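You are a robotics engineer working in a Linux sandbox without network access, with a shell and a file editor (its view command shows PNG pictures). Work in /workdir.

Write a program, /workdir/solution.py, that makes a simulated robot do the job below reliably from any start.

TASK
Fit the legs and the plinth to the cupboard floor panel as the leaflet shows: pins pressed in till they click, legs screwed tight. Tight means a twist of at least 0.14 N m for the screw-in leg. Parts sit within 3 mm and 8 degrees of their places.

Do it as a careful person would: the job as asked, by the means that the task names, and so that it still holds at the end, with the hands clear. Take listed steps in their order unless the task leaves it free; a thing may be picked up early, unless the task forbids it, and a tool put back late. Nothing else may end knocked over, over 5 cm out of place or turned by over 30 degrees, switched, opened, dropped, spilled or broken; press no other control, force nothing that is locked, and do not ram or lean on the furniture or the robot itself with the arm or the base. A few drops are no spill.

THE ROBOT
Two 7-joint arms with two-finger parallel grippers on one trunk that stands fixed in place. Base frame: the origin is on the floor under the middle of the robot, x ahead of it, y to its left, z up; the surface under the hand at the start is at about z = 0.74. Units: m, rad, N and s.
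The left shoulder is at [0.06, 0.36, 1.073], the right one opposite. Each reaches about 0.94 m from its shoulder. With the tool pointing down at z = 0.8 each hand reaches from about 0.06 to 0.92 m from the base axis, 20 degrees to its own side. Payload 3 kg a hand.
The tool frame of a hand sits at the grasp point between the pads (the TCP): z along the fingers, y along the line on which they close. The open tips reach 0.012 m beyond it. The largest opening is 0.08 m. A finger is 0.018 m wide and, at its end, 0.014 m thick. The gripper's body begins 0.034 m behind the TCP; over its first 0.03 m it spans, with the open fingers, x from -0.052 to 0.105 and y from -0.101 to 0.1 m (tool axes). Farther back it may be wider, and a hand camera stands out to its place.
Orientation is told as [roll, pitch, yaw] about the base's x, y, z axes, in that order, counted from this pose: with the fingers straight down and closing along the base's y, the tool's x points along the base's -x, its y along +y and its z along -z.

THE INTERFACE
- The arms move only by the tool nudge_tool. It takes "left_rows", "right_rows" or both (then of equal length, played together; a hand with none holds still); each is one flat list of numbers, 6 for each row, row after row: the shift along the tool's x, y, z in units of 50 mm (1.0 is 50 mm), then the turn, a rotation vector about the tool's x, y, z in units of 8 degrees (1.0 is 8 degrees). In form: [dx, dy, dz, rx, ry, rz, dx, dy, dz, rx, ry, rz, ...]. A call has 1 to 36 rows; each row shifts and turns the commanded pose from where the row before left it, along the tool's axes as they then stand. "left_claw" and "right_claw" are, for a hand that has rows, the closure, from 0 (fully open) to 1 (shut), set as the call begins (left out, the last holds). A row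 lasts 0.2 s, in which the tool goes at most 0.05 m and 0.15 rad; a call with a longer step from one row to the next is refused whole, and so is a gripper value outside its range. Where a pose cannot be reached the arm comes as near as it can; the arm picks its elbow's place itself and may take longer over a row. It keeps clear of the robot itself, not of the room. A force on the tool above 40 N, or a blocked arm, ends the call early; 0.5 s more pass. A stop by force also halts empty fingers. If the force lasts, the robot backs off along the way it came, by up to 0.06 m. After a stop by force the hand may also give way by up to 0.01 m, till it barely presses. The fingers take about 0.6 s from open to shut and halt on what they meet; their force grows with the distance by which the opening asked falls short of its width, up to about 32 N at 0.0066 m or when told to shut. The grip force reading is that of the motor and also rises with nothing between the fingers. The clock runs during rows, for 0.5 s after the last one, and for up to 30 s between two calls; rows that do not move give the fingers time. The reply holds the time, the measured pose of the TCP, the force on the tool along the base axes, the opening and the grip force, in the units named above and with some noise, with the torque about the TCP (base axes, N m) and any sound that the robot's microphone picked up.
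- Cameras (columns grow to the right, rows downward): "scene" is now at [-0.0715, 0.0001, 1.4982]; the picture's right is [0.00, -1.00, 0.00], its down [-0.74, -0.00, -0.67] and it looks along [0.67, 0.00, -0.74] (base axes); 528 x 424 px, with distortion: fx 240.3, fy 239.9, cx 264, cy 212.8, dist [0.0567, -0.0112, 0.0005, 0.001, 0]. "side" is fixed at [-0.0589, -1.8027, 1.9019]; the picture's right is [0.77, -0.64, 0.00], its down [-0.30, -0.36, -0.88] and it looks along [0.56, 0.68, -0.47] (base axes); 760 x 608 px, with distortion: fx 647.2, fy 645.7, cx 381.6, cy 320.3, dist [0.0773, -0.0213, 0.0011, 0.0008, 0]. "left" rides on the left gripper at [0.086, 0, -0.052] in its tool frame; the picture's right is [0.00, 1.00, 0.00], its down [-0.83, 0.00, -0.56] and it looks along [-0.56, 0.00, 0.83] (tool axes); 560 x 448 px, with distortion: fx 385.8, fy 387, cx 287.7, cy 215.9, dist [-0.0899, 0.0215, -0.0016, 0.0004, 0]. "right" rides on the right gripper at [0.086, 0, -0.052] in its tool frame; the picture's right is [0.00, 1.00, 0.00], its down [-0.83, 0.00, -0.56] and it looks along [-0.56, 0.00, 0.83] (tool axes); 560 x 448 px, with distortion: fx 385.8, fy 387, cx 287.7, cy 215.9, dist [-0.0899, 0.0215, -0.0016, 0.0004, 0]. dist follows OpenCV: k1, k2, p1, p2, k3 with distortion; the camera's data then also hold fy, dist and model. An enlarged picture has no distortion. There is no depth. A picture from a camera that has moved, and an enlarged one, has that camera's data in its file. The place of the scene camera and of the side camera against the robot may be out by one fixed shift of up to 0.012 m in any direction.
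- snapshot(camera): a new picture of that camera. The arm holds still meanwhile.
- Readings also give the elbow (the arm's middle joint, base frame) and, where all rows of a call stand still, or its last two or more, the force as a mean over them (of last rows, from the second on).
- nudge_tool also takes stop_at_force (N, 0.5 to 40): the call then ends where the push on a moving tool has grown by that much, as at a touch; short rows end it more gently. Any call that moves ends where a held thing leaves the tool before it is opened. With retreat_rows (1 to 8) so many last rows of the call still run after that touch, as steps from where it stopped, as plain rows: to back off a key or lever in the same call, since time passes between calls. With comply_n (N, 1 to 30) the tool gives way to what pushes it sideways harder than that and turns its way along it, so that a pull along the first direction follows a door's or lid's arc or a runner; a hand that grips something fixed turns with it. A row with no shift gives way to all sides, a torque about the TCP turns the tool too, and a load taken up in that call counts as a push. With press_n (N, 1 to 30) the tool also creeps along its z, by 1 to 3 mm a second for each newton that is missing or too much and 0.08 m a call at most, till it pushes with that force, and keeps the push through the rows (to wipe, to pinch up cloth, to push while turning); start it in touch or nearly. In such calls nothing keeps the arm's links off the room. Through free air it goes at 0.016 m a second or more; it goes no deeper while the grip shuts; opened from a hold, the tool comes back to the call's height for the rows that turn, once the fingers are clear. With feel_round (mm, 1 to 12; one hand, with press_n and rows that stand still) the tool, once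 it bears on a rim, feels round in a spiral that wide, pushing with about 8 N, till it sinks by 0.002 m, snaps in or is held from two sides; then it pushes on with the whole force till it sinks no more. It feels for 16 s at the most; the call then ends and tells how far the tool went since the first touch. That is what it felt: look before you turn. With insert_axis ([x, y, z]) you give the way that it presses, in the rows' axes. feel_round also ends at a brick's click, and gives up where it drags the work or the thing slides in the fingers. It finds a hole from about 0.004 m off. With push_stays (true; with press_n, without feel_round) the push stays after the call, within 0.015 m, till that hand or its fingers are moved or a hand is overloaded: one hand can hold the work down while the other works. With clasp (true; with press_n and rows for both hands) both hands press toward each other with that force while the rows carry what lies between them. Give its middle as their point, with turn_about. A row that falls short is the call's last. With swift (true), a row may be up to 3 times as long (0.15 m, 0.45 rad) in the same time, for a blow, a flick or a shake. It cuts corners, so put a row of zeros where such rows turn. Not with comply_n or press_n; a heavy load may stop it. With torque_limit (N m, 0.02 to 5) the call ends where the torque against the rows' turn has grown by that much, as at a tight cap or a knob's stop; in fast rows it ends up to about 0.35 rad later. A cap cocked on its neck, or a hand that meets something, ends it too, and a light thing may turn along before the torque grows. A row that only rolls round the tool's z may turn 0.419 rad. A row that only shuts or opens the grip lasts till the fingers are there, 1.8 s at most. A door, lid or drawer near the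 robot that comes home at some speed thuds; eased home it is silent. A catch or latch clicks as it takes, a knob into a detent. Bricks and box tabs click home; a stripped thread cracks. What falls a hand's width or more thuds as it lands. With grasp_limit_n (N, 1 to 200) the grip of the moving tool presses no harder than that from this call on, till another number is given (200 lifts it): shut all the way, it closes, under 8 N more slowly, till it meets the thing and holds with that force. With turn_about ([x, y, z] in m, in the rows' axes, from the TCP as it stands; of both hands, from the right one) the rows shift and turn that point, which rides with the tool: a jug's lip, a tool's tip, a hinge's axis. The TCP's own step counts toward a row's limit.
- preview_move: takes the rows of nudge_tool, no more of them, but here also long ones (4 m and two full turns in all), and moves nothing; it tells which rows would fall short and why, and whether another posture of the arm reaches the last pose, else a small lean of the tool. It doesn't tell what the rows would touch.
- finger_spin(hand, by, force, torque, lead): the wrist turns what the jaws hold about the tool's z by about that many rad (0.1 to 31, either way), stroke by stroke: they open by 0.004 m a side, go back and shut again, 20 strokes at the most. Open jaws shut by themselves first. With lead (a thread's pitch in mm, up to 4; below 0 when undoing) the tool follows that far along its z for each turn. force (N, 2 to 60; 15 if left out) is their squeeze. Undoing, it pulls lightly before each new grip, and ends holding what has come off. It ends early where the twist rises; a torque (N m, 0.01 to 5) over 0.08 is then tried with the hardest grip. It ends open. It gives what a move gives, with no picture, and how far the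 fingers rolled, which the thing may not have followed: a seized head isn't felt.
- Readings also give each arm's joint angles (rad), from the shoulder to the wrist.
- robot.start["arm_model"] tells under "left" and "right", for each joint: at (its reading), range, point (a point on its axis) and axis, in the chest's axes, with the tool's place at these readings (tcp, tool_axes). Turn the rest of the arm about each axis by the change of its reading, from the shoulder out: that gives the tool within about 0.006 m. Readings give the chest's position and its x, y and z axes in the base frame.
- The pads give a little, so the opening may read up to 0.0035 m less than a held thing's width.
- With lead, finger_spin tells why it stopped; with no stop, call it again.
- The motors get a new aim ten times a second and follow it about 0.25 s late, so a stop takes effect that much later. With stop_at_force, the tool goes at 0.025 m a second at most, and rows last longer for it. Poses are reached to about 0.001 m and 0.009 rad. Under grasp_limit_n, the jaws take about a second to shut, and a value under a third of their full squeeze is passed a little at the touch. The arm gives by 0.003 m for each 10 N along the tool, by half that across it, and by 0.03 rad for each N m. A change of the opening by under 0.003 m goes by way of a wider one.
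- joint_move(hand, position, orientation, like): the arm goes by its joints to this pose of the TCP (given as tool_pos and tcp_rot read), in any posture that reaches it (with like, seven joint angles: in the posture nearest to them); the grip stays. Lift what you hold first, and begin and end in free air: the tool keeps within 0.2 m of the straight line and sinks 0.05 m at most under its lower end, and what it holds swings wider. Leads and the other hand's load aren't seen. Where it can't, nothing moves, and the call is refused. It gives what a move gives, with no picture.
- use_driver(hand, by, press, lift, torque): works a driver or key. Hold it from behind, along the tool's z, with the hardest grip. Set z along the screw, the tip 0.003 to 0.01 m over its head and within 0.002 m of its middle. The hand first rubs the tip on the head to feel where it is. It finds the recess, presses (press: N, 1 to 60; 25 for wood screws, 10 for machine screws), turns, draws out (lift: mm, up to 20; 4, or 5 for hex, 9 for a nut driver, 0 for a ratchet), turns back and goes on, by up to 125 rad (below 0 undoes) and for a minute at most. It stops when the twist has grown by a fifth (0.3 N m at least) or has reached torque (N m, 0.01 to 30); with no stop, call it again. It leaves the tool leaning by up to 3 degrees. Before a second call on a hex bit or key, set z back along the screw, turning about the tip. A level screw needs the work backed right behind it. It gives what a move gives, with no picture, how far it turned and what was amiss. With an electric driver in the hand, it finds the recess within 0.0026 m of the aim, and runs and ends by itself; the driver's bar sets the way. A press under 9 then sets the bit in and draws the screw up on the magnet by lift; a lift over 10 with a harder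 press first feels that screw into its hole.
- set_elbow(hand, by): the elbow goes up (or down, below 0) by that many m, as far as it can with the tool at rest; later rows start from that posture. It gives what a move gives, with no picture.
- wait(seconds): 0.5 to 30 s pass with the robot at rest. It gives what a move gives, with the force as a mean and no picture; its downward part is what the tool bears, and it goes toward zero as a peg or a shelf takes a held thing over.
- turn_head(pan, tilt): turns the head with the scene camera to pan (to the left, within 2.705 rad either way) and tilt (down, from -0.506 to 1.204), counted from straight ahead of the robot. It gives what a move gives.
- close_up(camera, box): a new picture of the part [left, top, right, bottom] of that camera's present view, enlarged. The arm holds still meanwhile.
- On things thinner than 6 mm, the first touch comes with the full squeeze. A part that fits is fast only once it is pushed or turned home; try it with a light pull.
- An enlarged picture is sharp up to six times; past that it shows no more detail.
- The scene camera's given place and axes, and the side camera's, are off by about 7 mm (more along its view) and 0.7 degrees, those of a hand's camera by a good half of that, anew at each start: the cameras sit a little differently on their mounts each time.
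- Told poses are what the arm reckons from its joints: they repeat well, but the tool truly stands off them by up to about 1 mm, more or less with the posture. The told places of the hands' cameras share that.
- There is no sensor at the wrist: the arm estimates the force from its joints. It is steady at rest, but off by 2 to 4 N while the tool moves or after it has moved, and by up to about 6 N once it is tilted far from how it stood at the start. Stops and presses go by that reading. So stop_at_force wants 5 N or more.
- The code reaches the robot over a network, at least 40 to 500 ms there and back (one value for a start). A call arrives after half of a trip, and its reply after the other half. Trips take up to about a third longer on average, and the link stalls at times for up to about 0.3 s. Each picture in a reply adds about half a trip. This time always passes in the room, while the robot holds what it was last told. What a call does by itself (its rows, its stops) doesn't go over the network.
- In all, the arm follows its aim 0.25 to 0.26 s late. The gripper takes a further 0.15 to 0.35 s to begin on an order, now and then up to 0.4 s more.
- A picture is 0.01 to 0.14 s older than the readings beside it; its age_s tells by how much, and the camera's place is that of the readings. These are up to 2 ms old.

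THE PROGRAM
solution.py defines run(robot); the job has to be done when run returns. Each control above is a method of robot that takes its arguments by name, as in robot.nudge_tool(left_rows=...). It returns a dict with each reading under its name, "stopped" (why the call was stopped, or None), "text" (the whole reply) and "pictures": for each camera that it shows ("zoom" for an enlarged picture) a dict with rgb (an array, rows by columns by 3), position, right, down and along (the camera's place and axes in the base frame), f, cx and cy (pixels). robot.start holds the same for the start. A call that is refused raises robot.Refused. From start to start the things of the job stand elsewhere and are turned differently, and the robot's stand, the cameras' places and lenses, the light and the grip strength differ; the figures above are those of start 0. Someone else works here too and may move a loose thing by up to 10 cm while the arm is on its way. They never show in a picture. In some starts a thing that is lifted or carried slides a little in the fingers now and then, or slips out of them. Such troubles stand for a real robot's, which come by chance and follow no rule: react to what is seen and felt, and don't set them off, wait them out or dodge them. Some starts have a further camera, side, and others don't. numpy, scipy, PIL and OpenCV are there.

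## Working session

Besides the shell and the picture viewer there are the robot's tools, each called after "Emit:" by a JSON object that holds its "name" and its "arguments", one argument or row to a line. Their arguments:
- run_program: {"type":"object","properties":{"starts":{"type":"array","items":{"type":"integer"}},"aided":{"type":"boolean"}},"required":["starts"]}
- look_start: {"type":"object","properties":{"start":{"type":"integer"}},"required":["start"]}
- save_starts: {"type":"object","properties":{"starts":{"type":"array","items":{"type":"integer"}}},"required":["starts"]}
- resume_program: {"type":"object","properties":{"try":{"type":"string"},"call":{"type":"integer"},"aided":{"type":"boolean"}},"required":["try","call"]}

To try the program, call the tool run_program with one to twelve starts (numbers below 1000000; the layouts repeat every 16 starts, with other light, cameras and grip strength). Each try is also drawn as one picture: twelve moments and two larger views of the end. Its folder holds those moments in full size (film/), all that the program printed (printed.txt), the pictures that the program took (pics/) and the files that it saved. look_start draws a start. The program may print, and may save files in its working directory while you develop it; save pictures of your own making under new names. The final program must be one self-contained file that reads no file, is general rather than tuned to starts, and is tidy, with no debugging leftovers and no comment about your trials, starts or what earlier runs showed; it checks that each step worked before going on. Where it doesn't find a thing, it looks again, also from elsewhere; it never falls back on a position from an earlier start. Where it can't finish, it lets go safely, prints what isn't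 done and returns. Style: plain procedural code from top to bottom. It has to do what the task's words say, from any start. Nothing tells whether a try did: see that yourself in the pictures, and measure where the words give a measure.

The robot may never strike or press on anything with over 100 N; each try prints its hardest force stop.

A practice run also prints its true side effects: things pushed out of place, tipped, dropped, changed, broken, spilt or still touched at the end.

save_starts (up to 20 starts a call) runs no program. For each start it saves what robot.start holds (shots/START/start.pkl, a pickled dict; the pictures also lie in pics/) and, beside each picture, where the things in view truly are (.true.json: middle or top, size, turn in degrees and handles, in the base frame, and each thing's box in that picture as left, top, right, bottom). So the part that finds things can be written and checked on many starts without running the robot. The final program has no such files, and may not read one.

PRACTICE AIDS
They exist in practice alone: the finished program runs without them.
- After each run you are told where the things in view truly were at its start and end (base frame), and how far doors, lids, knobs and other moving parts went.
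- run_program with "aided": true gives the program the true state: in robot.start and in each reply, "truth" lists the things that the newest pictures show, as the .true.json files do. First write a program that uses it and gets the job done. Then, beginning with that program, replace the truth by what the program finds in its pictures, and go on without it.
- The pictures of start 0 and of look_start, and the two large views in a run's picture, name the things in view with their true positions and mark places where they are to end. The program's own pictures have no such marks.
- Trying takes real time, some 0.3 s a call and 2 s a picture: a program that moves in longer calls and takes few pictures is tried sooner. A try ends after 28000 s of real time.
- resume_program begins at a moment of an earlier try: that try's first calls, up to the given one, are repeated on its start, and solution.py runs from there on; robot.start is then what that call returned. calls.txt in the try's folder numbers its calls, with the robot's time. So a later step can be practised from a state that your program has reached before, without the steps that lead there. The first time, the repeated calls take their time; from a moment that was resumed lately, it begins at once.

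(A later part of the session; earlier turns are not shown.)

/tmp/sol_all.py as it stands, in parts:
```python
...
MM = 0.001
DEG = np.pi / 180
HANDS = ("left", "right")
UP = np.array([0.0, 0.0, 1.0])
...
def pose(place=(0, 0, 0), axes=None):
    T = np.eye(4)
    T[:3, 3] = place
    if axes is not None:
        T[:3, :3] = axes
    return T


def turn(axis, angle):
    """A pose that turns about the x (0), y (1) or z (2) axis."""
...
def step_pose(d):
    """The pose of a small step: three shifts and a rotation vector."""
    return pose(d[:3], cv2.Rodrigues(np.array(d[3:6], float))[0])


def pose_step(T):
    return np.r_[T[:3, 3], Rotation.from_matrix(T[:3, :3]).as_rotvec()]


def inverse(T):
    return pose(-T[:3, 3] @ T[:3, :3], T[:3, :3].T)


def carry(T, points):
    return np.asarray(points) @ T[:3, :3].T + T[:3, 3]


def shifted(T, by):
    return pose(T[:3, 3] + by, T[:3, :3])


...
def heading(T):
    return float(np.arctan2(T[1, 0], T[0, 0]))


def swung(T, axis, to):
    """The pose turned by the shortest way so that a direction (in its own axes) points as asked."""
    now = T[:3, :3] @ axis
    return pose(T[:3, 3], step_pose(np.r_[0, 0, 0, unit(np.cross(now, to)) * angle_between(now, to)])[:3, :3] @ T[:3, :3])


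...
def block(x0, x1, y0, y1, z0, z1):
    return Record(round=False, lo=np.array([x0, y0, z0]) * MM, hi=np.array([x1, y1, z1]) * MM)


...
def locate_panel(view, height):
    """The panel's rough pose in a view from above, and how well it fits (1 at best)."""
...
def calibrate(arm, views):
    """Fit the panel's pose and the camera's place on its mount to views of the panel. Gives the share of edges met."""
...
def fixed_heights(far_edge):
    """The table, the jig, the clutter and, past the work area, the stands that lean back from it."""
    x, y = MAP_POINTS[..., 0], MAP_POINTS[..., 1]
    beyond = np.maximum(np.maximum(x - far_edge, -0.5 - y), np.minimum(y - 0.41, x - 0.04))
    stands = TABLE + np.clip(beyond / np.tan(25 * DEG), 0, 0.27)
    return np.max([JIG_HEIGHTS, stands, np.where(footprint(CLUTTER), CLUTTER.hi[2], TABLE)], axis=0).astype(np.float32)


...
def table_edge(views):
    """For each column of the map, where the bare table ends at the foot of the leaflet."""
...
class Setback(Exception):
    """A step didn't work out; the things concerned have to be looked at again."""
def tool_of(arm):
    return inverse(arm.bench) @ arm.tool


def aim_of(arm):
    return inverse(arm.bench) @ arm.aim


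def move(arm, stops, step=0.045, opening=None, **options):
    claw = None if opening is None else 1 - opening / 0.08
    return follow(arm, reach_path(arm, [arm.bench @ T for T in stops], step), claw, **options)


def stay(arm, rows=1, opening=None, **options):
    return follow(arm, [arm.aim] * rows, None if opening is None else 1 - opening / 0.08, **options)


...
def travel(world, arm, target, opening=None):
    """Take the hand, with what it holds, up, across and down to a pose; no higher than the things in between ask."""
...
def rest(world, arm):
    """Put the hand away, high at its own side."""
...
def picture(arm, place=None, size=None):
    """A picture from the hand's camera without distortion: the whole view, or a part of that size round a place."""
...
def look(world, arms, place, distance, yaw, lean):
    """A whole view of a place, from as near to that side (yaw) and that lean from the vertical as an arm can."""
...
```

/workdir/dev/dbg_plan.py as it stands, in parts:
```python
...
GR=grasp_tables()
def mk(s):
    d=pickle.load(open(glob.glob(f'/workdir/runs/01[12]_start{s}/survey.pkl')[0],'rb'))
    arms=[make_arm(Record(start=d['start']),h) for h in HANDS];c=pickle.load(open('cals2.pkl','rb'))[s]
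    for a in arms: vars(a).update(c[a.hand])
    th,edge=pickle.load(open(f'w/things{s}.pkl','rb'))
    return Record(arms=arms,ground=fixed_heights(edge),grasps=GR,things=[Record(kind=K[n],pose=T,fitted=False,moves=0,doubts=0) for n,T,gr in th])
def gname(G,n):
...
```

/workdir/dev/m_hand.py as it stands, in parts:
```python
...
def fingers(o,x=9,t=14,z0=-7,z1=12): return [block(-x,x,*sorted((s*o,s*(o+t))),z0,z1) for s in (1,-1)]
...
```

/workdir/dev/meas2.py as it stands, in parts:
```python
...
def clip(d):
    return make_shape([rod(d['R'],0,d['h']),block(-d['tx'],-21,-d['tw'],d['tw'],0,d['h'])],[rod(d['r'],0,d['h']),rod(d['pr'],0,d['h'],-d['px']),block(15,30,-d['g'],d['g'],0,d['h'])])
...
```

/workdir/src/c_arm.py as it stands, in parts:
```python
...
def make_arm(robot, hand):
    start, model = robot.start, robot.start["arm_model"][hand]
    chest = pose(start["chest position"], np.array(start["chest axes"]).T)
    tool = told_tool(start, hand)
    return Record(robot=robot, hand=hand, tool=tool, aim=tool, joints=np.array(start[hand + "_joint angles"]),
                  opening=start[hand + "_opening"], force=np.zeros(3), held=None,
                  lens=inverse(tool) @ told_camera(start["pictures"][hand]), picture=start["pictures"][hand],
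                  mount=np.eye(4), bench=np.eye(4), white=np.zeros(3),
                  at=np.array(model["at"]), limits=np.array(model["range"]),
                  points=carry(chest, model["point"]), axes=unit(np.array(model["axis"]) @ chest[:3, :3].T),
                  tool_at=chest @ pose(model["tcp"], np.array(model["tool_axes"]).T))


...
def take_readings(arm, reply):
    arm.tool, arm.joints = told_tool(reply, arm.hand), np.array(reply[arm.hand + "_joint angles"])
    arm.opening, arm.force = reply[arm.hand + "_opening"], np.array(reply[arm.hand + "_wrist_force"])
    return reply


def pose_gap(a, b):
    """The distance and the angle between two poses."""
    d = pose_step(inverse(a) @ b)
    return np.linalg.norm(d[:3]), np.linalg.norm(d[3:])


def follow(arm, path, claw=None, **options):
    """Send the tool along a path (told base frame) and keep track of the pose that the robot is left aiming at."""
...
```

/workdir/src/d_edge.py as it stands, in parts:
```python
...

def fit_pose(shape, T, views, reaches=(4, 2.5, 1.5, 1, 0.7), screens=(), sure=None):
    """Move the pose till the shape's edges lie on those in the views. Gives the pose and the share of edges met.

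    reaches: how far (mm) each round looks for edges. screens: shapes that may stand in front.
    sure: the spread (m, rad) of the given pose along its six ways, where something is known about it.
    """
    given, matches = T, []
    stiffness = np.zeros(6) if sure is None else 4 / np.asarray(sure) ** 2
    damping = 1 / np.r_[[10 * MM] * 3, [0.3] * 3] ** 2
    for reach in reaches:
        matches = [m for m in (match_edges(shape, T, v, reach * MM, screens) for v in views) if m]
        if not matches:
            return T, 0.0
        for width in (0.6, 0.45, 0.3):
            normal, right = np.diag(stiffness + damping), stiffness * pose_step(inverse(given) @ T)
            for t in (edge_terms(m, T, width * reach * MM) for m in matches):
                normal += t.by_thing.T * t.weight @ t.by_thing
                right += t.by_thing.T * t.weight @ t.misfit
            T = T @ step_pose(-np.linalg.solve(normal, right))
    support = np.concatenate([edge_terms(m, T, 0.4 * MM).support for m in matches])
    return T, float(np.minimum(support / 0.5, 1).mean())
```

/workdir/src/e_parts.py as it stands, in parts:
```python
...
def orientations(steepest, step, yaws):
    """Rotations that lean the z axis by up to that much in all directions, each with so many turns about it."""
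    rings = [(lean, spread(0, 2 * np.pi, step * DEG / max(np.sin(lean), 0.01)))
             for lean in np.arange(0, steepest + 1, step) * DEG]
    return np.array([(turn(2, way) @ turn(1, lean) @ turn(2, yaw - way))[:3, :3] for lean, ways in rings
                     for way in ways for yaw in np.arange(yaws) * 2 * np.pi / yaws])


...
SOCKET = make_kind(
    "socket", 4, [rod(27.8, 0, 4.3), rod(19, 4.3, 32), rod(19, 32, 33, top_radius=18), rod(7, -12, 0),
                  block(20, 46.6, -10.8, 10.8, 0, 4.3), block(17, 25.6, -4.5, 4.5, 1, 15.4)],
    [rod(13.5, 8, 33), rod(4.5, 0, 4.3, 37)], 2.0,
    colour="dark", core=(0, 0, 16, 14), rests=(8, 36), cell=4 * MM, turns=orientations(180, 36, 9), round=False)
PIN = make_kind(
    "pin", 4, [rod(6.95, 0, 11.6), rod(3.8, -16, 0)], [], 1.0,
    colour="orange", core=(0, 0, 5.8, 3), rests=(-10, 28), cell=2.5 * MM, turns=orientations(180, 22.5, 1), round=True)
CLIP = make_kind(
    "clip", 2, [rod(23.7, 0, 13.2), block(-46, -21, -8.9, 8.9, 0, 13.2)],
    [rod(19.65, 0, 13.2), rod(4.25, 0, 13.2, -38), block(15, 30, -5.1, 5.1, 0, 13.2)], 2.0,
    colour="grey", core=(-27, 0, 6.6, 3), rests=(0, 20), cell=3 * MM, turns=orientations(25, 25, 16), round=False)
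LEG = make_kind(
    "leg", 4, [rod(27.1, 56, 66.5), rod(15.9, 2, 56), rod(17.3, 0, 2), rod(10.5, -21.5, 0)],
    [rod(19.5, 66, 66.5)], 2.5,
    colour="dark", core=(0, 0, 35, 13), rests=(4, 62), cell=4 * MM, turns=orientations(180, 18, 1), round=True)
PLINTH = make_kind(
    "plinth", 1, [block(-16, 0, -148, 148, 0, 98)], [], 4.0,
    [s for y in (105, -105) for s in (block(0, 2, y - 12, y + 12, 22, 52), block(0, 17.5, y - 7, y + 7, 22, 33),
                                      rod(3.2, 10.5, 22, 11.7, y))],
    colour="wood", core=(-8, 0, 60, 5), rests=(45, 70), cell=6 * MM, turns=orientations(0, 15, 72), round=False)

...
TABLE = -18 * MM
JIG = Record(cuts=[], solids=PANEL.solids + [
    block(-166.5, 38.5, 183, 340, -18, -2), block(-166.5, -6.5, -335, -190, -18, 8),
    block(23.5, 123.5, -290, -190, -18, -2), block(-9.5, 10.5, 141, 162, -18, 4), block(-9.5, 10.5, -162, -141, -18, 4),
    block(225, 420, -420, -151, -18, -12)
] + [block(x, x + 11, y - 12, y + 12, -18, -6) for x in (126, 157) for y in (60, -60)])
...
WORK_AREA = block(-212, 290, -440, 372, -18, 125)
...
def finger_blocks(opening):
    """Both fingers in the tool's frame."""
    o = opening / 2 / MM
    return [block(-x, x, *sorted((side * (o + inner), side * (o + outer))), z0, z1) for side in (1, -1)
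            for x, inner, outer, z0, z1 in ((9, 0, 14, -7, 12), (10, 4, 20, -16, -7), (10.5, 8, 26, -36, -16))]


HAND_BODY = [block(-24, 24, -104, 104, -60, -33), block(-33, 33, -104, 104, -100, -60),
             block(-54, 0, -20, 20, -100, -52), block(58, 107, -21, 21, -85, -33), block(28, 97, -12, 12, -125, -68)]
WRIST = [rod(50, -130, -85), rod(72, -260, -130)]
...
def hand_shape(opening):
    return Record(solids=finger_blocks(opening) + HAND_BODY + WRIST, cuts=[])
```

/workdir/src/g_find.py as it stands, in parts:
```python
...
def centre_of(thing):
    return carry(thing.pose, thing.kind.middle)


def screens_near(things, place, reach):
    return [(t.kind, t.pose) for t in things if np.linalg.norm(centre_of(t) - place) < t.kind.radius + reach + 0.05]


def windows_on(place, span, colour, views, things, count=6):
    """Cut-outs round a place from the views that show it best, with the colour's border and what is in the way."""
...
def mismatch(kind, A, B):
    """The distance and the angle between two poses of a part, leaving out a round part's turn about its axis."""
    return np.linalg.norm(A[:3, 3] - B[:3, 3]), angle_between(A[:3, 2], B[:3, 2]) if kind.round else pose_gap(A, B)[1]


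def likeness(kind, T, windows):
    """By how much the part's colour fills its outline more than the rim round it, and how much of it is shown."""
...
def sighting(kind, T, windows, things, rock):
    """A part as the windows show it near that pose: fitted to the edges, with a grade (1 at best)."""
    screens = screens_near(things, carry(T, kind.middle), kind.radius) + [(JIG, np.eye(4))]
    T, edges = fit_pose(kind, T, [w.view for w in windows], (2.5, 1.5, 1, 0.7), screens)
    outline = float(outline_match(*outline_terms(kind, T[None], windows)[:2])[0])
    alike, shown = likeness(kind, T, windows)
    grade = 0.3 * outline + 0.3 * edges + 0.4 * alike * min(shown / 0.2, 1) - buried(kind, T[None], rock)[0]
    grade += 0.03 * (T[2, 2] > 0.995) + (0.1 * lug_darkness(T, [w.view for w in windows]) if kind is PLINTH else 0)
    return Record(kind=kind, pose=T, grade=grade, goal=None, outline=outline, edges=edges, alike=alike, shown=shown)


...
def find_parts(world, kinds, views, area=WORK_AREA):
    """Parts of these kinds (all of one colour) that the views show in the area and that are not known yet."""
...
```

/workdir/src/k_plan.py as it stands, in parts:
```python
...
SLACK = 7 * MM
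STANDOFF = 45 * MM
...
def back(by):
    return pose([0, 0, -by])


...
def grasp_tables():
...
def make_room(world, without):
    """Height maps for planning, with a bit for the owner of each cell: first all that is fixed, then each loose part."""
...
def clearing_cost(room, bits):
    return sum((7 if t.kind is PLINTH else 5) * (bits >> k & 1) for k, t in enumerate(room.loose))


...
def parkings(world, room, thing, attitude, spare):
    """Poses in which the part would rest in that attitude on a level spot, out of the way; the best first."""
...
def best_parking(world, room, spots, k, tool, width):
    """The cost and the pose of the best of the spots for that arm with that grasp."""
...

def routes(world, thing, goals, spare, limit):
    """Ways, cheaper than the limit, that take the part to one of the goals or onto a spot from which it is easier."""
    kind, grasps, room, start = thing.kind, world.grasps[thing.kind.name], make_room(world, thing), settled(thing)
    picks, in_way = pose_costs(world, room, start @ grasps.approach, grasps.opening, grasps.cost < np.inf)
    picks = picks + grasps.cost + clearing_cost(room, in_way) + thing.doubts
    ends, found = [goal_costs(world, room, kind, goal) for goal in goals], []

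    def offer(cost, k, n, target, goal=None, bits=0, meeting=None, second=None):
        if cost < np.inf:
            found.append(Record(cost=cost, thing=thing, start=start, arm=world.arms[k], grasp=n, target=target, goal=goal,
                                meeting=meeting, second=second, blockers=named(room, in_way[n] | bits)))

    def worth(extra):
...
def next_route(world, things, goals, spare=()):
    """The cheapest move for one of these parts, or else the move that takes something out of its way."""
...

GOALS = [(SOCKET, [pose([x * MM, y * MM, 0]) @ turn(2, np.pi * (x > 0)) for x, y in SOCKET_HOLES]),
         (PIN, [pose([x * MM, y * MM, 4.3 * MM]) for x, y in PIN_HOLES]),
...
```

View /workdir/v/det16.png

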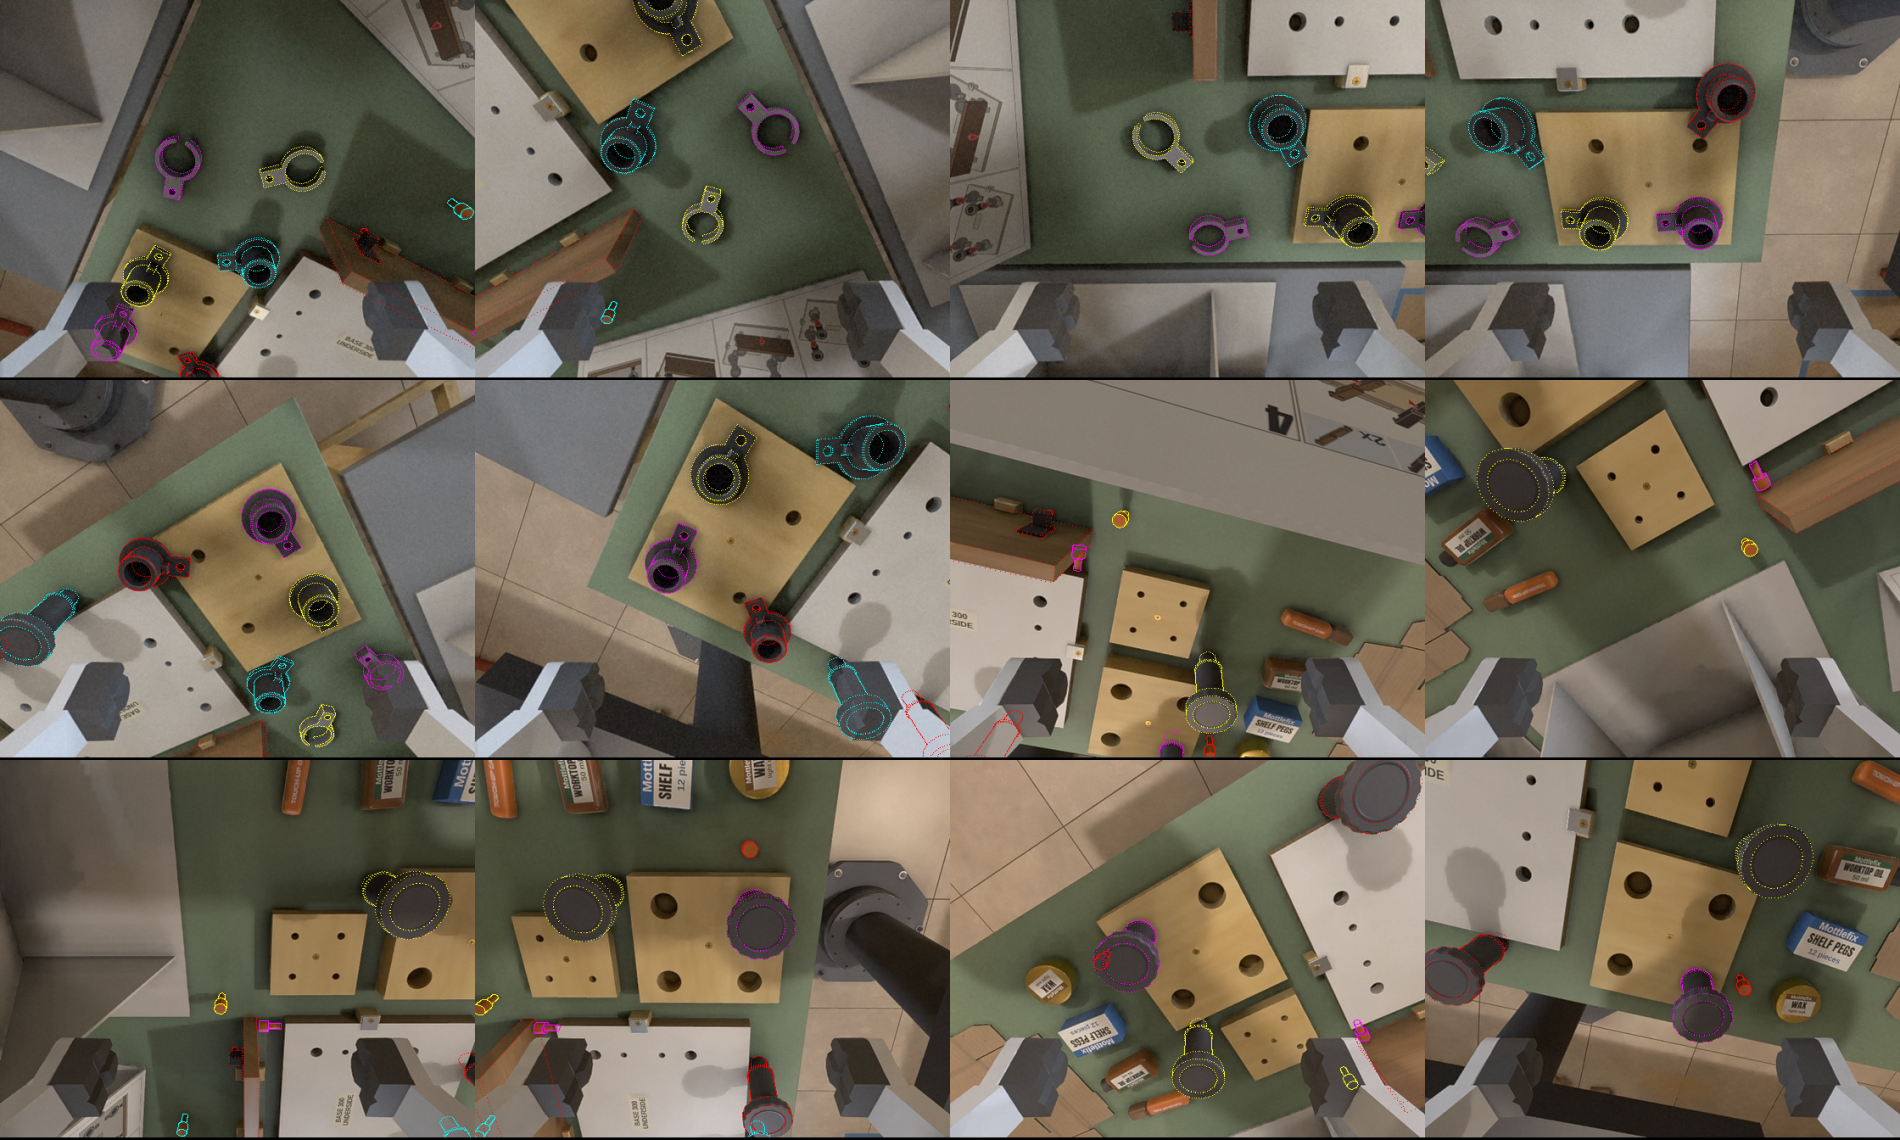

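```bash
cd /workdir; python - <<'E'
import re
def sub(f,a,b):
    s=open(f).read();assert a in s,(f,a);open(f,'w').write(s.replace(a,b,1))
sub('src/d_edge.py','''def fit_pose(shape, T, views, reaches=(4, 2.5, 1.5, 1, 0.7), screens=(), sure=None):
    """Move the pose till the shape's edges lie on those in the views. Gives the pose and the share of edges met.

    reaches: how far (mm) each round looks for edges. screens: shapes that may stand in front.
    sure: the spread (m, rad) of the given pose along its six ways, where something is known about it.
    """
    given, matches = T, []
    stiffness = np.zeros(6) if sure is None else 4 / np.asarray(sure) ** 2
    damping = 1 / np.r_[[10 * MM] * 3, [0.3] * 3] ** 2
''','''def firmness(T, frame, spreads):
    """How firmly a pose is known, given its spread (mm, degrees) along and about the axes of some frame."""
    seen = inverse(frame) @ T
    R = seen[:3, :3]
    mixing = np.block([[R, np.cross(seen[:3, 3], R.T).T], [0 * R, R]]) / (np.repeat([MM, DEG], 3) * spreads)[:, None]
    return 4 * mixing.T @ mixing


def fit_pose(shape, T, views, reaches, screens, stiffness=np.zeros((6, 6))):
    """Move the pose till the shape's edges lie on those in the views. Gives the pose and the share of edges met.

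    reaches: how far (mm) each round looks for edges. screens: shapes that may stand in front.
    stiffness: how firmly the given pose is known already.
    """
    given, matches = T, []
    damping = np.diag(1 / np.r_[[10 * MM] * 3, [0.3] * 3] ** 2)
''')
sub('src/d_edge.py',"normal, right = np.diag(stiffness + damping), stiffness * pose_step(inverse(given) @ T)","normal, right = stiffness + damping, stiffness @ pose_step(inverse(given) @ T)")
sub('src/e_parts.py',"return Record(solids=finger_blocks(opening) + HAND_BODY + WRIST, cuts=[])","return Record(solids=finger_blocks(opening) + HAND_BODY + WRIST, cuts=[], middle=np.zeros(3), radius=0.25)")
sub('src/g_find.py',"return Record(kind=kind, pose=T, grade=grade, goal=None, outline=outline, edges=edges, alike=alike, shown=shown)","return Record(kind=kind, pose=T, grade=grade, fitted=False, moves=0)")
sub('src/k_plan.py',"picks = picks + grasps.cost + clearing_cost(room, in_way) + thing.doubts","picks = picks + grasps.cost + clearing_cost(room, in_way) + misgivings(world, start @ grasps.approach)")
sub('src/k_plan.py','''def routes(world''','''def misgivings(world, tools):
    """A cost for tool poses that are like one at which a grasp has failed."""
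    return sum(3.0 * (np.linalg.norm(tools[:, :3, 3] - T[:3, 3], axis=1) < 20 * MM)
               * (np.minimum(tools[:, :3, 2] @ T[:3, 2], abs(tools[:, :3, 1] @ T[:3, 1])) > np.cos(22 * DEG))
               for T in world.failed)


def routes(world''')
sub('src/k_plan.py','''GOALS = [(SOCKET''','''KINDS = (SOCKET, PIN, CLIP, LEG, PLINTH)
GOALS = [(SOCKET''')
for f in ('dev/t_plan.py','dev/dbg_plan.py'):
    s=open(f).read();s=s.replace("grasps=GR,things","grasps=GR,failed=[],things");open(f,'w').write(s)
E
cat > src/j_survey.py <<'E'
# ---------------------------------------------------------------- keeping track of the parts

def find_bench(world):
    """Look for the panel on the table in front of the robot; it gives the bench frame."""
    for x, y in ((0.6, 0.05), (0.6, 0.25), (0.6, -0.15), (0.45, 0.05), (0.72, 0.05)):
        for arm in world.arms:
            arm.bench = pose([x, y, 0.74 - TABLE])
        for view in look(world, world.arms[:1], np.zeros(3), 0.42, -100 * DEG, 0):
            T, fit = locate_panel(view, 0.0)
            if fit > 0.6:
                for arm in world.arms:
                    arm.bench = arm.bench @ T
                return
    raise Setback("the panel isn't to be seen")


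def survey(world, twist=0):
    """Views of the whole bench; each hand takes the panel and its own side, from all round."""
    views = []
    for arm, side in zip(world.arms, (1, -1)):
        stations = [(0, 40 * side, 420, -100 * side, 0)] + [(-40 * side, 0, 310, yaw, 34) for yaw in (-160, -90, 0, 90)[::side]]
        stations += [(-130, 0, 330, 0, 0) if side > 0 else (210, 0, 330, -160, 0)]
        stations += [(x, 260 * side, 330, yaw, 22) for x, way in ((150, 1), (-100, -1)) for yaw in (-150, -30, 90)[::way]]
        for x, y, distance, yaw, lean in stations:
            views += look(world, [arm], np.array([x, y, 0]) * MM, distance * MM, yaw * DEG + twist, lean * DEG)
    return views


def missing(world, kind):
    return kind.count - sum(t.kind is kind for t in world.things)


def take_stock(world, views, area=WORK_AREA):
    """Add the missing parts that these views show. Tells whether all are known now."""
    for kinds in ([PLINTH], [LEG, SOCKET], [CLIP], [PIN]):
        found = find_parts(world, kinds, views, area) if views and any(missing(world, k) for k in kinds) else []
        for kind in kinds:
            world.things += [t for t in found if t.kind is kind][:missing(world, kind)]
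    return not any(missing(world, kind) for kind in KINDS)


def forget(world, thing, place=None):
    """Strike a part off the list, and note where to look for it."""
    world.things = [t for t in world.things if t is not thing]
    world.trails.append(centre_of(thing) if place is None else place)


def review(world, views):
    """Forget the loose parts that these views should show, but don't."""
    for thing in [t for t in world.things if not t.fitted]:
        others = [t for t in world.things if t is not thing]
        windows = windows_on(centre_of(thing), max(1.6 * thing.kind.radius, 40 * MM), thing.kind.colour, views, others)
        alike, shown = likeness(thing.kind, thing.pose, windows) if windows else (0, 0)
        if shown > 0.5 and alike < 0.3:
            forget(world, thing)


def search(world):
    """Look from several sides for the parts that have been lost sight of."""
    while world.trails:
        place, views = np.clip(world.trails[0], WORK_AREA.lo, WORK_AREA.hi) * [1, 1, 0], []
        area = Record(lo=np.maximum(place - 0.14, WORK_AREA.lo), hi=np.minimum(place + 0.14, WORK_AREA.hi))
        for ways in (((-150, 22), (-30, 22), (90, 22)), ((30, 34), (-90, 5), (150, 34))):
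            for yaw, lean in ways:
                views += look(world, world.arms, place, 0.3, yaw * DEG, lean * DEG)
            review(world, views)
            if take_stock(world, views, area):
                world.trails = []
                return
        world.trails = [p for p in world.trails if np.linalg.norm((p - world.trails[0])[:2]) > 30 * MM]


def refit(world, thing, T, views, frame, spreads, reaches=(4, 2.5, 1.5, 1, 0.7)):
    """The part's pose in fresh views, near where it is thought to be, and a grade for how well it shows there."""
    kind, viewers = thing.kind, [v.arm for v in views]
    others = [t for t in world.things if t is not thing]
    others += [Record(kind=hand_shape(a.opening), pose=tool_of(a)) for a in world.arms
               if not a.resting and any(a is not viewer for viewer in viewers)]
    screens = screens_near(others, carry(T, kind.middle), kind.radius) + [(JIG, np.eye(4))]
    T, edges = fit_pose(kind, T, views, reaches, screens, firmness(T, frame, spreads))
    windows = windows_on(carry(T, kind.middle), max(1.6 * kind.radius, 30 * MM), kind.colour, views, others)
    return T, (edges + likeness(kind, T, windows)[0]) / 2 if windows else 0.0


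def confirm(world, thing, T, views):
    """Note the part's exact pose from fresh views; if it isn't there, it has to be looked for."""
    spreads = (3, 3, 0.7, 0.5, 0.5, 5) if T[2, 2] > 0.999 else (3, 3, 1.5, 2, 2, 5)
    T, grade = refit(world, thing, T, views, pose(carry(T, thing.kind.middle)), spreads)
    if grade < 0.55:
        forget(world, thing)
        raise Setback("a %s isn't where it was" % thing.kind.name)
    thing.pose = T
    return T


E
cat > src/l_hand.py <<'E'
# ---------------------------------------------------------------- taking, passing and putting down

def other_arm(world, arm):
    return world.arms[arm is world.arms[0]]


def close_view(arm, kind, T):
    return picture(arm, carry(T, kind.middle), 2 * kind.radius + 30 * MM)


def held_pose(arm):
    return tool_of(arm) @ arm.grip


def settle(arm, target):
    """Make up for what a free move has left over."""
    for _ in range(2):
        arm.aim = arm.tool
        distance, angle = pose_gap(tool_of(arm), target)
        if distance > 0.3 * MM or angle > 0.004:
            move(arm, [target], 0.02)
    arm.aim = arm.tool


def keep_hold(world, arm):
    """If the part has left the fingers, it has to be looked for below the hand."""
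    if arm.opening < arm.width - 4 * MM:
        thing, arm.held = arm.held, None
        forget(world, thing, tool_of(arm)[:3, 3])
        raise Setback("a %s has slipped out of the %s hand" % (thing.kind.name, arm.hand))


def check_grip(world, arm, more_views=()):
    """See how the part sits in the fingers; it may have slid along the pads or turned between them."""
    keep_hold(world, arm)
    thing, tool, T = arm.held, tool_of(arm), held_pose(arm)
    views = [close_view(arm, thing.kind, T)] + list(more_views)
    best, grade = refit(world, thing, T, views, tool, (0.7, 0.2, 0.7, 0.3, 1, 1), (2.5, 1.5, 1, 0.7))
    slides = [(0, 0, 0)] + [(0, 6, 0), (5, 0, 0), (-5, 0, 0), (0, 0, 15), (0, 0, -15)] * (grade < 0.7)
    fits = [refit(world, thing, tool @ pose([x * MM, 0, z * MM]) @ turn(1, tilt * DEG) @ arm.grip, views, tool,
                  (5, 0.3, 5, 0.5, 10, 5), (8, 6, 4, 2.5, 1.5, 1, 0.7)) for x, z, tilt in slides]
    best, grade = max([(best, grade + 0.04)] + fits, key=lambda fit: fit[1])
    if grade < 0.45:
        raise Setback("the %s isn't seen properly in the %s hand" % (thing.kind.name, arm.hand))
    arm.grip = inverse(tool) @ best


def close_in(world, arm, thing, T, n):
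    """From the standoff, go in with grasp number n and shut the fingers on the part."""
    grasps = world.grasps[thing.kind.name]
    target = T @ grasps.approach[n]
    settle(arm, target @ back(STANDOFF))
    move(arm, [target @ back(8 * MM)], 0.01, stop_at_force=9)
    if pose_gap(tool_of(arm), target @ back(8 * MM))[0] < 2 * MM:
        arm.aim = arm.tool
        move(arm, [target], 0.005, stop_at_force=9)
    if pose_gap(tool_of(arm), target)[0] < 2.5 * MM:
        stay(arm, opening=0)
        if -3.5 * MM < arm.opening - grasps.width[n] < 2 * MM:
            offset = pose_step(inverse(tool_of(arm)) @ target) * [1, 0, 1, 0, 1, 1]
            arm.held, arm.width, arm.grip = thing, arm.opening, step_pose(offset) @ inverse(grasps.tool[n])
            return
        stay(arm, opening=grasps.opening[n])
    world.failed.append(target)
    move(arm, [target @ back(STANDOFF)], 0.015)
    raise Setback("the %s hand got no hold of a %s" % (arm.hand, thing.kind.name))


def pick_up(world, route):
    arm, thing, n, T = route.arm, route.thing, route.grasp, route.start
    kind, grasps = thing.kind, world.grasps[thing.kind.name]
    standoff = grasps.approach[n] @ back(STANDOFF)
    travel(world, arm, shifted(T @ standoff, 0.07 * UP), grasps.opening[n])
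    views = [picture(arm)]
    review(world, views)
    if world.trails:
        raise Setback("something has been moved")
    T = confirm(world, thing, T, views)
    move(arm, [T @ standoff], 0.02)
    T = confirm(world, thing, T, views + [close_view(arm, kind, T)])
    try:
        close_in(world, arm, thing, T, n)
    except Setback:
        forget(world, thing)
        raise
    here = aim_of(arm)
    out = UP if T[2, 2] > 0.995 or kind is PLINTH else -here[:3, 2]
    reply = move(arm, [shifted(here, 32 * MM * out)], 0.008, stop_at_force=16)
    keep_hold(world, arm)
    if reply["stopped"]:
        world.failed.append(here)
        move(arm, [here], 0.008, stop_at_force=10)
        let_go(arm)
        forget(world, thing)
        raise Setback("a %s doesn't come free" % kind.name)
    move(arm, [shifted(here, 32 * MM * out + 30 * MM * UP)], 0.02)
    check_grip(world, arm)


def hand_over(world, route):
    """Pass the part to the other hand, which takes it in a better way."""
    giver, taker, thing = route.arm, other_arm(world, route.arm), route.thing
    grasps, m = world.grasps[thing.kind.name], route.second
    travel(world, giver, route.meeting @ inverse(giver.grip))
    check_grip(world, giver)
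    T = held_pose(giver)
    travel(world, taker, T @ grasps.tool[m] @ back(0.1), grasps.width[m] + 2 * SLACK)
    views = []
    for distance in (0.08, STANDOFF):
        move(taker, [T @ grasps.tool[m] @ back(distance)], 0.02)
        views.append(close_view(taker, thing.kind, T))
        T, grade = refit(world, thing, T, views, T, (2, 2, 2, 1.5, 1.5, 1.5))
    keep_hold(world, giver)
    if grade < 0.45:
        raise Setback("the %s hand doesn't see the %s that it is to take" % (taker.hand, thing.kind.name))
    close_in(world, taker, thing, T, m)
    let_go(giver, 2 * SLACK)
    move(giver, [aim_of(giver) @ back(0.055)], 0.03)
    rest(world, giver)
    check_grip(world, taker)
    return taker


def let_go(arm, slack=SLACK):
    """Open the fingers a little and draw them back."""
    stay(arm, opening=min(arm.width + slack + 1 * MM, 0.08))
    arm.held, arm.aim = None, arm.tool
    move(arm, [aim_of(arm) @ back(STANDOFF)], 0.012)


def unload(arm, idle):
    """Ease off till the hand barely presses; idle is the force that is read in free air."""
    for _ in range(3):
        if arm.force[2] - idle[2] > 4:
            move(arm, [shifted(aim_of(arm), (arm.force[2] - idle[2] - 2) / 1.9 * MM * UP)])


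def hover(world, arm, target, height):
    """Hold the part right over its place, with a fresh look at how it sits in the fingers."""
    above = shifted(target, height * UP)
    travel(world, arm, shifted(above, 8 * MM * UP) @ inverse(arm.grip))
    more_views = []
    if arm.held.kind is PLINTH:
        helper = other_arm(world, arm)
        end = carry(above, [0, 0, 0.03]) + [0, 0.1 if helper.hand == "left" else -0.1, 0]
        more_views = look(world, [helper], end, 0.28, np.sign(end[1]) * -70 * DEG, 48 * DEG)
    check_grip(world, arm, more_views)
    settle(arm, above @ inverse(arm.grip))
    keep_hold(world, arm)


def set_down(world, arm, spot):
    thing = arm.held
    hover(world, arm, spot, 8 * MM)
    idle = arm.force
    move(arm, [shifted(spot, -2.5 * MM * UP) @ inverse(arm.grip)], 0.003, stop_at_force=5)
    unload(arm, idle)
    thing.pose, thing.moves = held_pose(arm), thing.moves + 1
    let_go(arm)
    confirm(world, thing, spot, [close_view(arm, thing.kind, spot)])


def lay_aside(world, arm):
    """Put the held part down on a free spot: standing if the grip allows it, else as it lay."""
    room = make_room(world, arm.held)
    for attitude in (np.eye(4), pose(axes=arm.held.pose[:3, :3])):
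        spots = parkings(world, room, arm.held, attitude, ())
        spot = best_parking(world, room, spots, HANDS.index(arm.hand), inverse(arm.grip), arm.width)[1]
        if spot is not None:
            return set_down(world, arm, spot)
    set_down(world, arm, arm.held.pose)


# ---------------------------------------------------------------- fitting the parts

def rise(arm, target):
    """How high the held part is over its seat."""
    return held_pose(arm)[2, 3] - target[2, 3]


def press(arm, force, path=None, **options):
    """Push straight down with that force; gives the reply's text."""
    down = [float(x) for x in tool_of(arm)[:3, :3].T @ -UP]
    return follow(arm, path or [arm.aim] * 3, press_n=force, insert_axis=down, **options)["text"]


def insert(world, arm, target):
    """Lower the part into its place, feeling for the hole if it bears on the rim. Tells whether it went home."""
    kind = arm.held.kind
    hover(world, arm, target, kind.entry + 5 * MM)
    idle, seat = arm.force, shifted(target, kind.thread * UP)
    heard = move(arm, [shifted(seat, -3 * MM * UP) @ inverse(arm.grip)], 0.004, stop_at_force=7)["text"]
    for _ in range(3):
        if rise(arm, seat) > 2.5 * MM and "snap" not in heard:
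            heard += press(arm, 14, feel_round=4)
            keep_hold(world, arm)
    if rise(arm, seat) < 3.5 * MM and kind.push:
        heard += press(arm, kind.push)
    home = "snap" in heard if kind is PIN else rise(arm, seat) < 2.5 * MM
    unload(arm, idle)
    if not home:
        move(arm, [shifted(aim_of(arm), (kind.entry + 10 * MM - rise(arm, target)) * UP)], 0.008, stop_at_force=20)
    return home


def screw_tight(arm, target):
    """Turn the leg down till the twist rises. Tells whether it is tight."""
    grasp = swung(tool_of(arm), UP, -UP)
    grasp[:2, 3] = held_pose(arm)[:2, 3]
    if pose_gap(grasp, tool_of(arm))[1] > 1.5 * DEG or pose_gap(grasp, tool_of(arm))[0] > 1 * MM:
        stay(arm, opening=0.07)
        settle(arm, grasp)
    for _ in range(5):
        reply = take_readings(arm, arm.robot.finger_spin(hand=arm.hand, by=12, force=20, torque=0.25, lead=4))
        arm.aim = arm.tool
        if reply["stopped"]:
            return "torque asked for" in reply["text"] and rise(arm, target) < 4 * MM
    return False


def fit(world, arm, route):
    """Put the held part into its place and see that it sits there."""
    thing, target = route.thing, route.target
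    if thing.kind is CLIP:
        socket = min((t for t in world.things if t.kind is SOCKET), key=lambda t: pose_gap(t.pose, target)[0])
        target = target @ turn(2, heading(socket.pose))
    if not any(insert(world, arm, target) for _ in range(3)):
        raise Setback("a %s doesn't go into its place" % thing.kind.name)
    firm = thing.kind is not LEG or screw_tight(arm, target)
    thing.pose = held_pose(arm)
    let_go(arm, 2 * SLACK if thing.kind is LEG else SLACK)
    views = [close_view(arm, thing.kind, target)]
    move(arm, [shifted(aim_of(arm), 0.06 * UP)])
    thing.fitted = firm and seated(thing.kind, confirm(world, thing, target, views + [picture(arm)]), route.goal)
    if not thing.fitted:
        raise Setback("a %s doesn't sit right" % thing.kind.name)


def seated(kind, T, goal):
    distance, angle = mismatch(kind, T, goal)
    return distance < 2.5 * MM and angle < 4 * DEG


# ---------------------------------------------------------------- the job

def open_goals(world, kind, goals):
    return [goal for goal in goals
            if not any(t.fitted and t.kind is kind and mismatch(kind, t.pose, goal)[0] < 10 * MM for t in world.things)]


def recover(world):
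    """After a setback: empty the hands with care, and look for what has gone astray."""
    for arm in sorted(world.arms, key=lambda a: a.held is not None):
        take_readings(arm, world.robot.wait(seconds=0.5))
        if arm.held:
            keep_hold(world, arm)
            lay_aside(world, arm)
        elif not arm.resting:
            arm.aim = arm.tool
            move(arm, [aim_of(arm) @ back(STANDOFF)], 0.02)
    search(world)


def advance(world, kind, goals):
    """One move toward the step of the leaflet that is due."""
    route = next_route(world, [t for t in world.things if t.kind is kind and not t.fitted], goals)
    if route is None:
        return False
    pick_up(world, route)
    arm = route.arm if route.meeting is None else hand_over(world, route)
    if route.goal is None:
        set_down(world, arm, route.target)
    else:
        fit(world, arm, route)
    return True


def set_up(robot):
    """Find the panel, the true places of the cameras, and the parts."""
    world = Record(robot=robot, arms=[make_arm(robot, hand) for hand in HANDS], things=[], trails=[], failed=[],
                   ground=fixed_heights(0.255), grasps=grasp_tables())
    find_bench(world)
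    views = survey(world)
    for arm in world.arms:
        if calibrate(arm, [v for v in views if v.arm is arm]) < 0.45:
            raise Setback("the panel's edges aren't seen clearly")
    world.ground = fixed_heights(table_edge(views))
    take_stock(world, views)
    return world


def assemble(world):
    troubled, surveys = False, 0
    for _ in range(70):
        due = [(kind, open_goals(world, kind, goals)) for kind, goals in GOALS if open_goals(world, kind, goals)]
        if not due:
            break
        try:
            if troubled:
                recover(world)
            troubled = False
            if not advance(world, *due[0]):
                surveys += 1
                if surveys > 2:
                    break
                world.things = [t for t in world.things if t.fitted]
                take_stock(world, survey(world, surveys * 40 * DEG))
        except Setback as setback:
            print("Setback:", setback)
            troubled = True
    for arm in world.arms:
        rest(world, arm)
    for kind, goals in GOALS:
        if open_goals(world, kind, goals):
            print("Not done: %d x %s" % (len(open_goals(world, kind, goals)), kind.name))


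def run(robot):
    assemble(set_up(robot))
E
python - <<'E'
def sub(f,a,b):
    s=open(f).read();assert a in s,(f,a);open(f,'w').write(s.replace(a,b,1))
f='/workdir/src/e_parts.py'
sub(f,'turns=orientations(180, 36, 9), round=False)','turns=orientations(180, 36, 9), round=False,\n    entry=12 * MM, thread=0, push=14)')
sub(f,'turns=orientations(180, 22.5, 1), round=True)','turns=orientations(180, 22.5, 1), round=True,\n    entry=16 * MM, thread=0, push=28)')
sub(f,'turns=orientations(25, 25, 16), round=False)','turns=orientations(25, 25, 16), round=False,\n    entry=28.5 * MM, thread=0, push=0)')
sub(f,'turns=orientations(180, 18, 1), round=True)','turns=orientations(180, 18, 1), round=True,\n    entry=21.5 * MM, thread=12.6 * MM, push=0)')
sub(f,'turns=orientations(0, 15, 72), round=False)','turns=orientations(0, 15, 72), round=False,\n    entry=7.2 * MM, thread=0, push=14)')
sub('/workdir/src/c_arm.py','force=np.zeros(3), held=None,','force=np.zeros(3), held=None, grip=None, width=0, resting=False,')
E
grep -n "press_n\|feel" /workdir/runs/010*/out.txt | head; ls /workdir/runs | tail -22; head -c 3000 /workdir/runs/010*/out.txt; head -20 /workdir/runs/010*/calls.txt
```

```text
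009_start4
009_start6
009_start7
009_start8
009_start9
010_start3
011_start16
011_start17
011_start18
011_start19
011_start20
011_start21
011_start22
011_start23
012_start24
012_start25
012_start26
012_start27
012_start28
012_start29
012_start30
012_start31
pre [-17.807 218.155  -1.02    9.58    0.947 102.796] 0.89 [-0.045  0.071 -0.006 -0.964  0.742  1.237] 0.88
go err [ 0.3 -0.2  0.1] l [-17.5 217.8  25.1] F [1.0, -0.1, 0.7] o 0.055 0.1 t 8.5 
stay l [-17.3 217.5  26.9] F [-1.6, 1.2, 4.3] o 0.0374 23.0 t 10.4 
held: was [ 0.8 -0.5 27.9] now [ 1.7  0.1 26.8] turn [71. 10. 16.] 0.72
go err [ 1.  -0.1  2.8] l [ 62.7 104.2  45.7] F [-1.1, 1.8, 4.7] o 0.0374 22.8 t 19.3 
go err [ 2.  -0.4 21.2] l [ 63.7 103.9  44.1] F [1.7, -0.8, 0.5] o 0.0374 22.7 t 20.6 ["stopped in row 3 (left hand): the force on the tool changed by as much as was asked; the commanded pose now lies on the row's line, as far along as the tool got"]
socket over goal [-3.094  0.635 17.209]
go err [ 7.8 -1.6 21.1] l [ 69.5 102.7  40. ] F [-3.1, 4.7, 32.8] o 0.0374 23.3 t 22.5 
socket over goal [-10.482   2.273  13.211]
go err [ 3.2 -0.7  6. ] l [ 64.9 103.6  41.5] F [1.9, 0.0, 7.9] o 0.0374 22.8 t 23.3 
go err [ 3.1 -0.8  3.8] l [ 64.8 103.5  42.5] F [-0.4, -0.4, 8.0] o 0.0374 23.2 t 24.1 
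go err [ 2.3 -0.5  1.8] l [ 64.  103.8  43.8] F [0.4, -0.4, 2.2] o 0.0374 22.9 t 24.9 
stay l [ 64.  103.8  43.7] F [1.3, -0.5, 3.5] o 0.0566 0.1 t 26.1 
go err [-1.  -0.  -0.6] l [ 60.7 104.3 111.4] F [1.2, -0.4, -0.6] o 0.0566 0.1 t 27.2 
placed [  0.138   0.111   1.51    8.142   3.182 -26.605] 0.8539752530892576
   truth [([0.693, 0.085, 0.769], 89.0, 0)]
pre [-125.969  218.322   -0.869    9.364    0.279  -88.034] 0.86 [0.059 0.051 0.053 0.062 0.349 0.592] 0.86
go err [ 2.5  0.4 -6.9] l [-123.4  218.5   18.3] F [-0.4, 0.9, 0.9] o 0.055 0.1 t 37.0 
stay l [-123.4  218.5   18.2] F [0.1, -0.9, -0.2] o 0.0451 22.9 t 38.9 
held: was [-0.1 -3.2 18.9] now [ 1.4 -3.9 18.6] turn [67.  4. -1.] 0.73
go err [ 3.2 -0.3  2.4] l [-54.9 104.8  37.2] F [2.1, 4.4, 17.8] o 0.0451 23.3 t 43.6 
go err [ 3.9  1.  20.1] l [-54.2 106.1  34.9] F [0.9, 0.1, -0.2] o 0.0451 22.4 t 44.8 ["stopped in row 3 (left hand): the force on the tool changed by as much as was asked; the commanded pose now lies on the row's line, as far along as the tool got"]
socket over goal [ 3.572  0.886 16.192]
go err [ 7.5 -0.8 19.6] l [-50.6 104.3  30.4] F [1.4, 4.3, 34.5] o 0.0451 23.0 t 46.8 
socket over goal [ 6.413 -1.159 11.873]
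go err [4.7 0.7 4.6] l [-53.4 105.8  32.9] F [1.4, 0.9, 5.9] o 0.0451 23.2 t 47.5 
go err [3.6 0.3 3.3] l [-54.5 105.4  33.8] F [0.5, 0.9, 3.9] o 0.0451 23.1 t 48.3 
stay l [-54.2 105.4  33.8] F [0.4, 1.5, -1.6] o 0.0563 0.1 t 49.9 
go err [5.5 1.8 1.1] l [-52.6 106.9 101.6] F [0.8, 0.7, -1.9] o 0.0563 0.1 t 50.9 
placed [  0.165   0.556   1.445  10.441   1.966 -25.782] 0.8637356167350814
   truth [([0.589, 0.084, 0.769], -91.0, 0)]
pre [  92.069 -175.48    -0.77     0.717  -22.409    3.125] 0.97 [ 0.64   0.056 -1.421 -0.215 -2.145 43.957] 0.96
go err [0.1 0.5 4.2] r [  92.6 -175.    13. ] F [-4.3, -1.1, 9.4] o 0.0346 0.0 t 61.2 
stay r [  93.4 -173.6   13.6] F [-0.1, 1.9, 8.0] o 0.0125 22.8 t 62.5 
held: was [ 0.8 -1.9 15.8] now [-0.4  0.3 15.6] turn [-0.  2.  0.] 0.81 1.1 s wait
2 2.9 s nudge_tool
3 5.6 s nudge_tool
4 5.7 s close_up
5 6.7 s nudge_tool
6 6.8 s close_up
7 8.5 s nudge_tool
8 10.4 s nudge_tool
9 12.2 s nudge_tool
10 12.3 s close_up
11 17.7 s nudge_tool
12 19.3 s nudge_tool
13 20.6 s nudge_tool
14 22.5 s nudge_tool
15 23.3 s nudge_tool
16 24.1 s nudge_tool
17 24.9 s nudge_tool
18 26.1 s nudge_tool
19 27.2 s nudge_tool
20 27.3 s close_up
```

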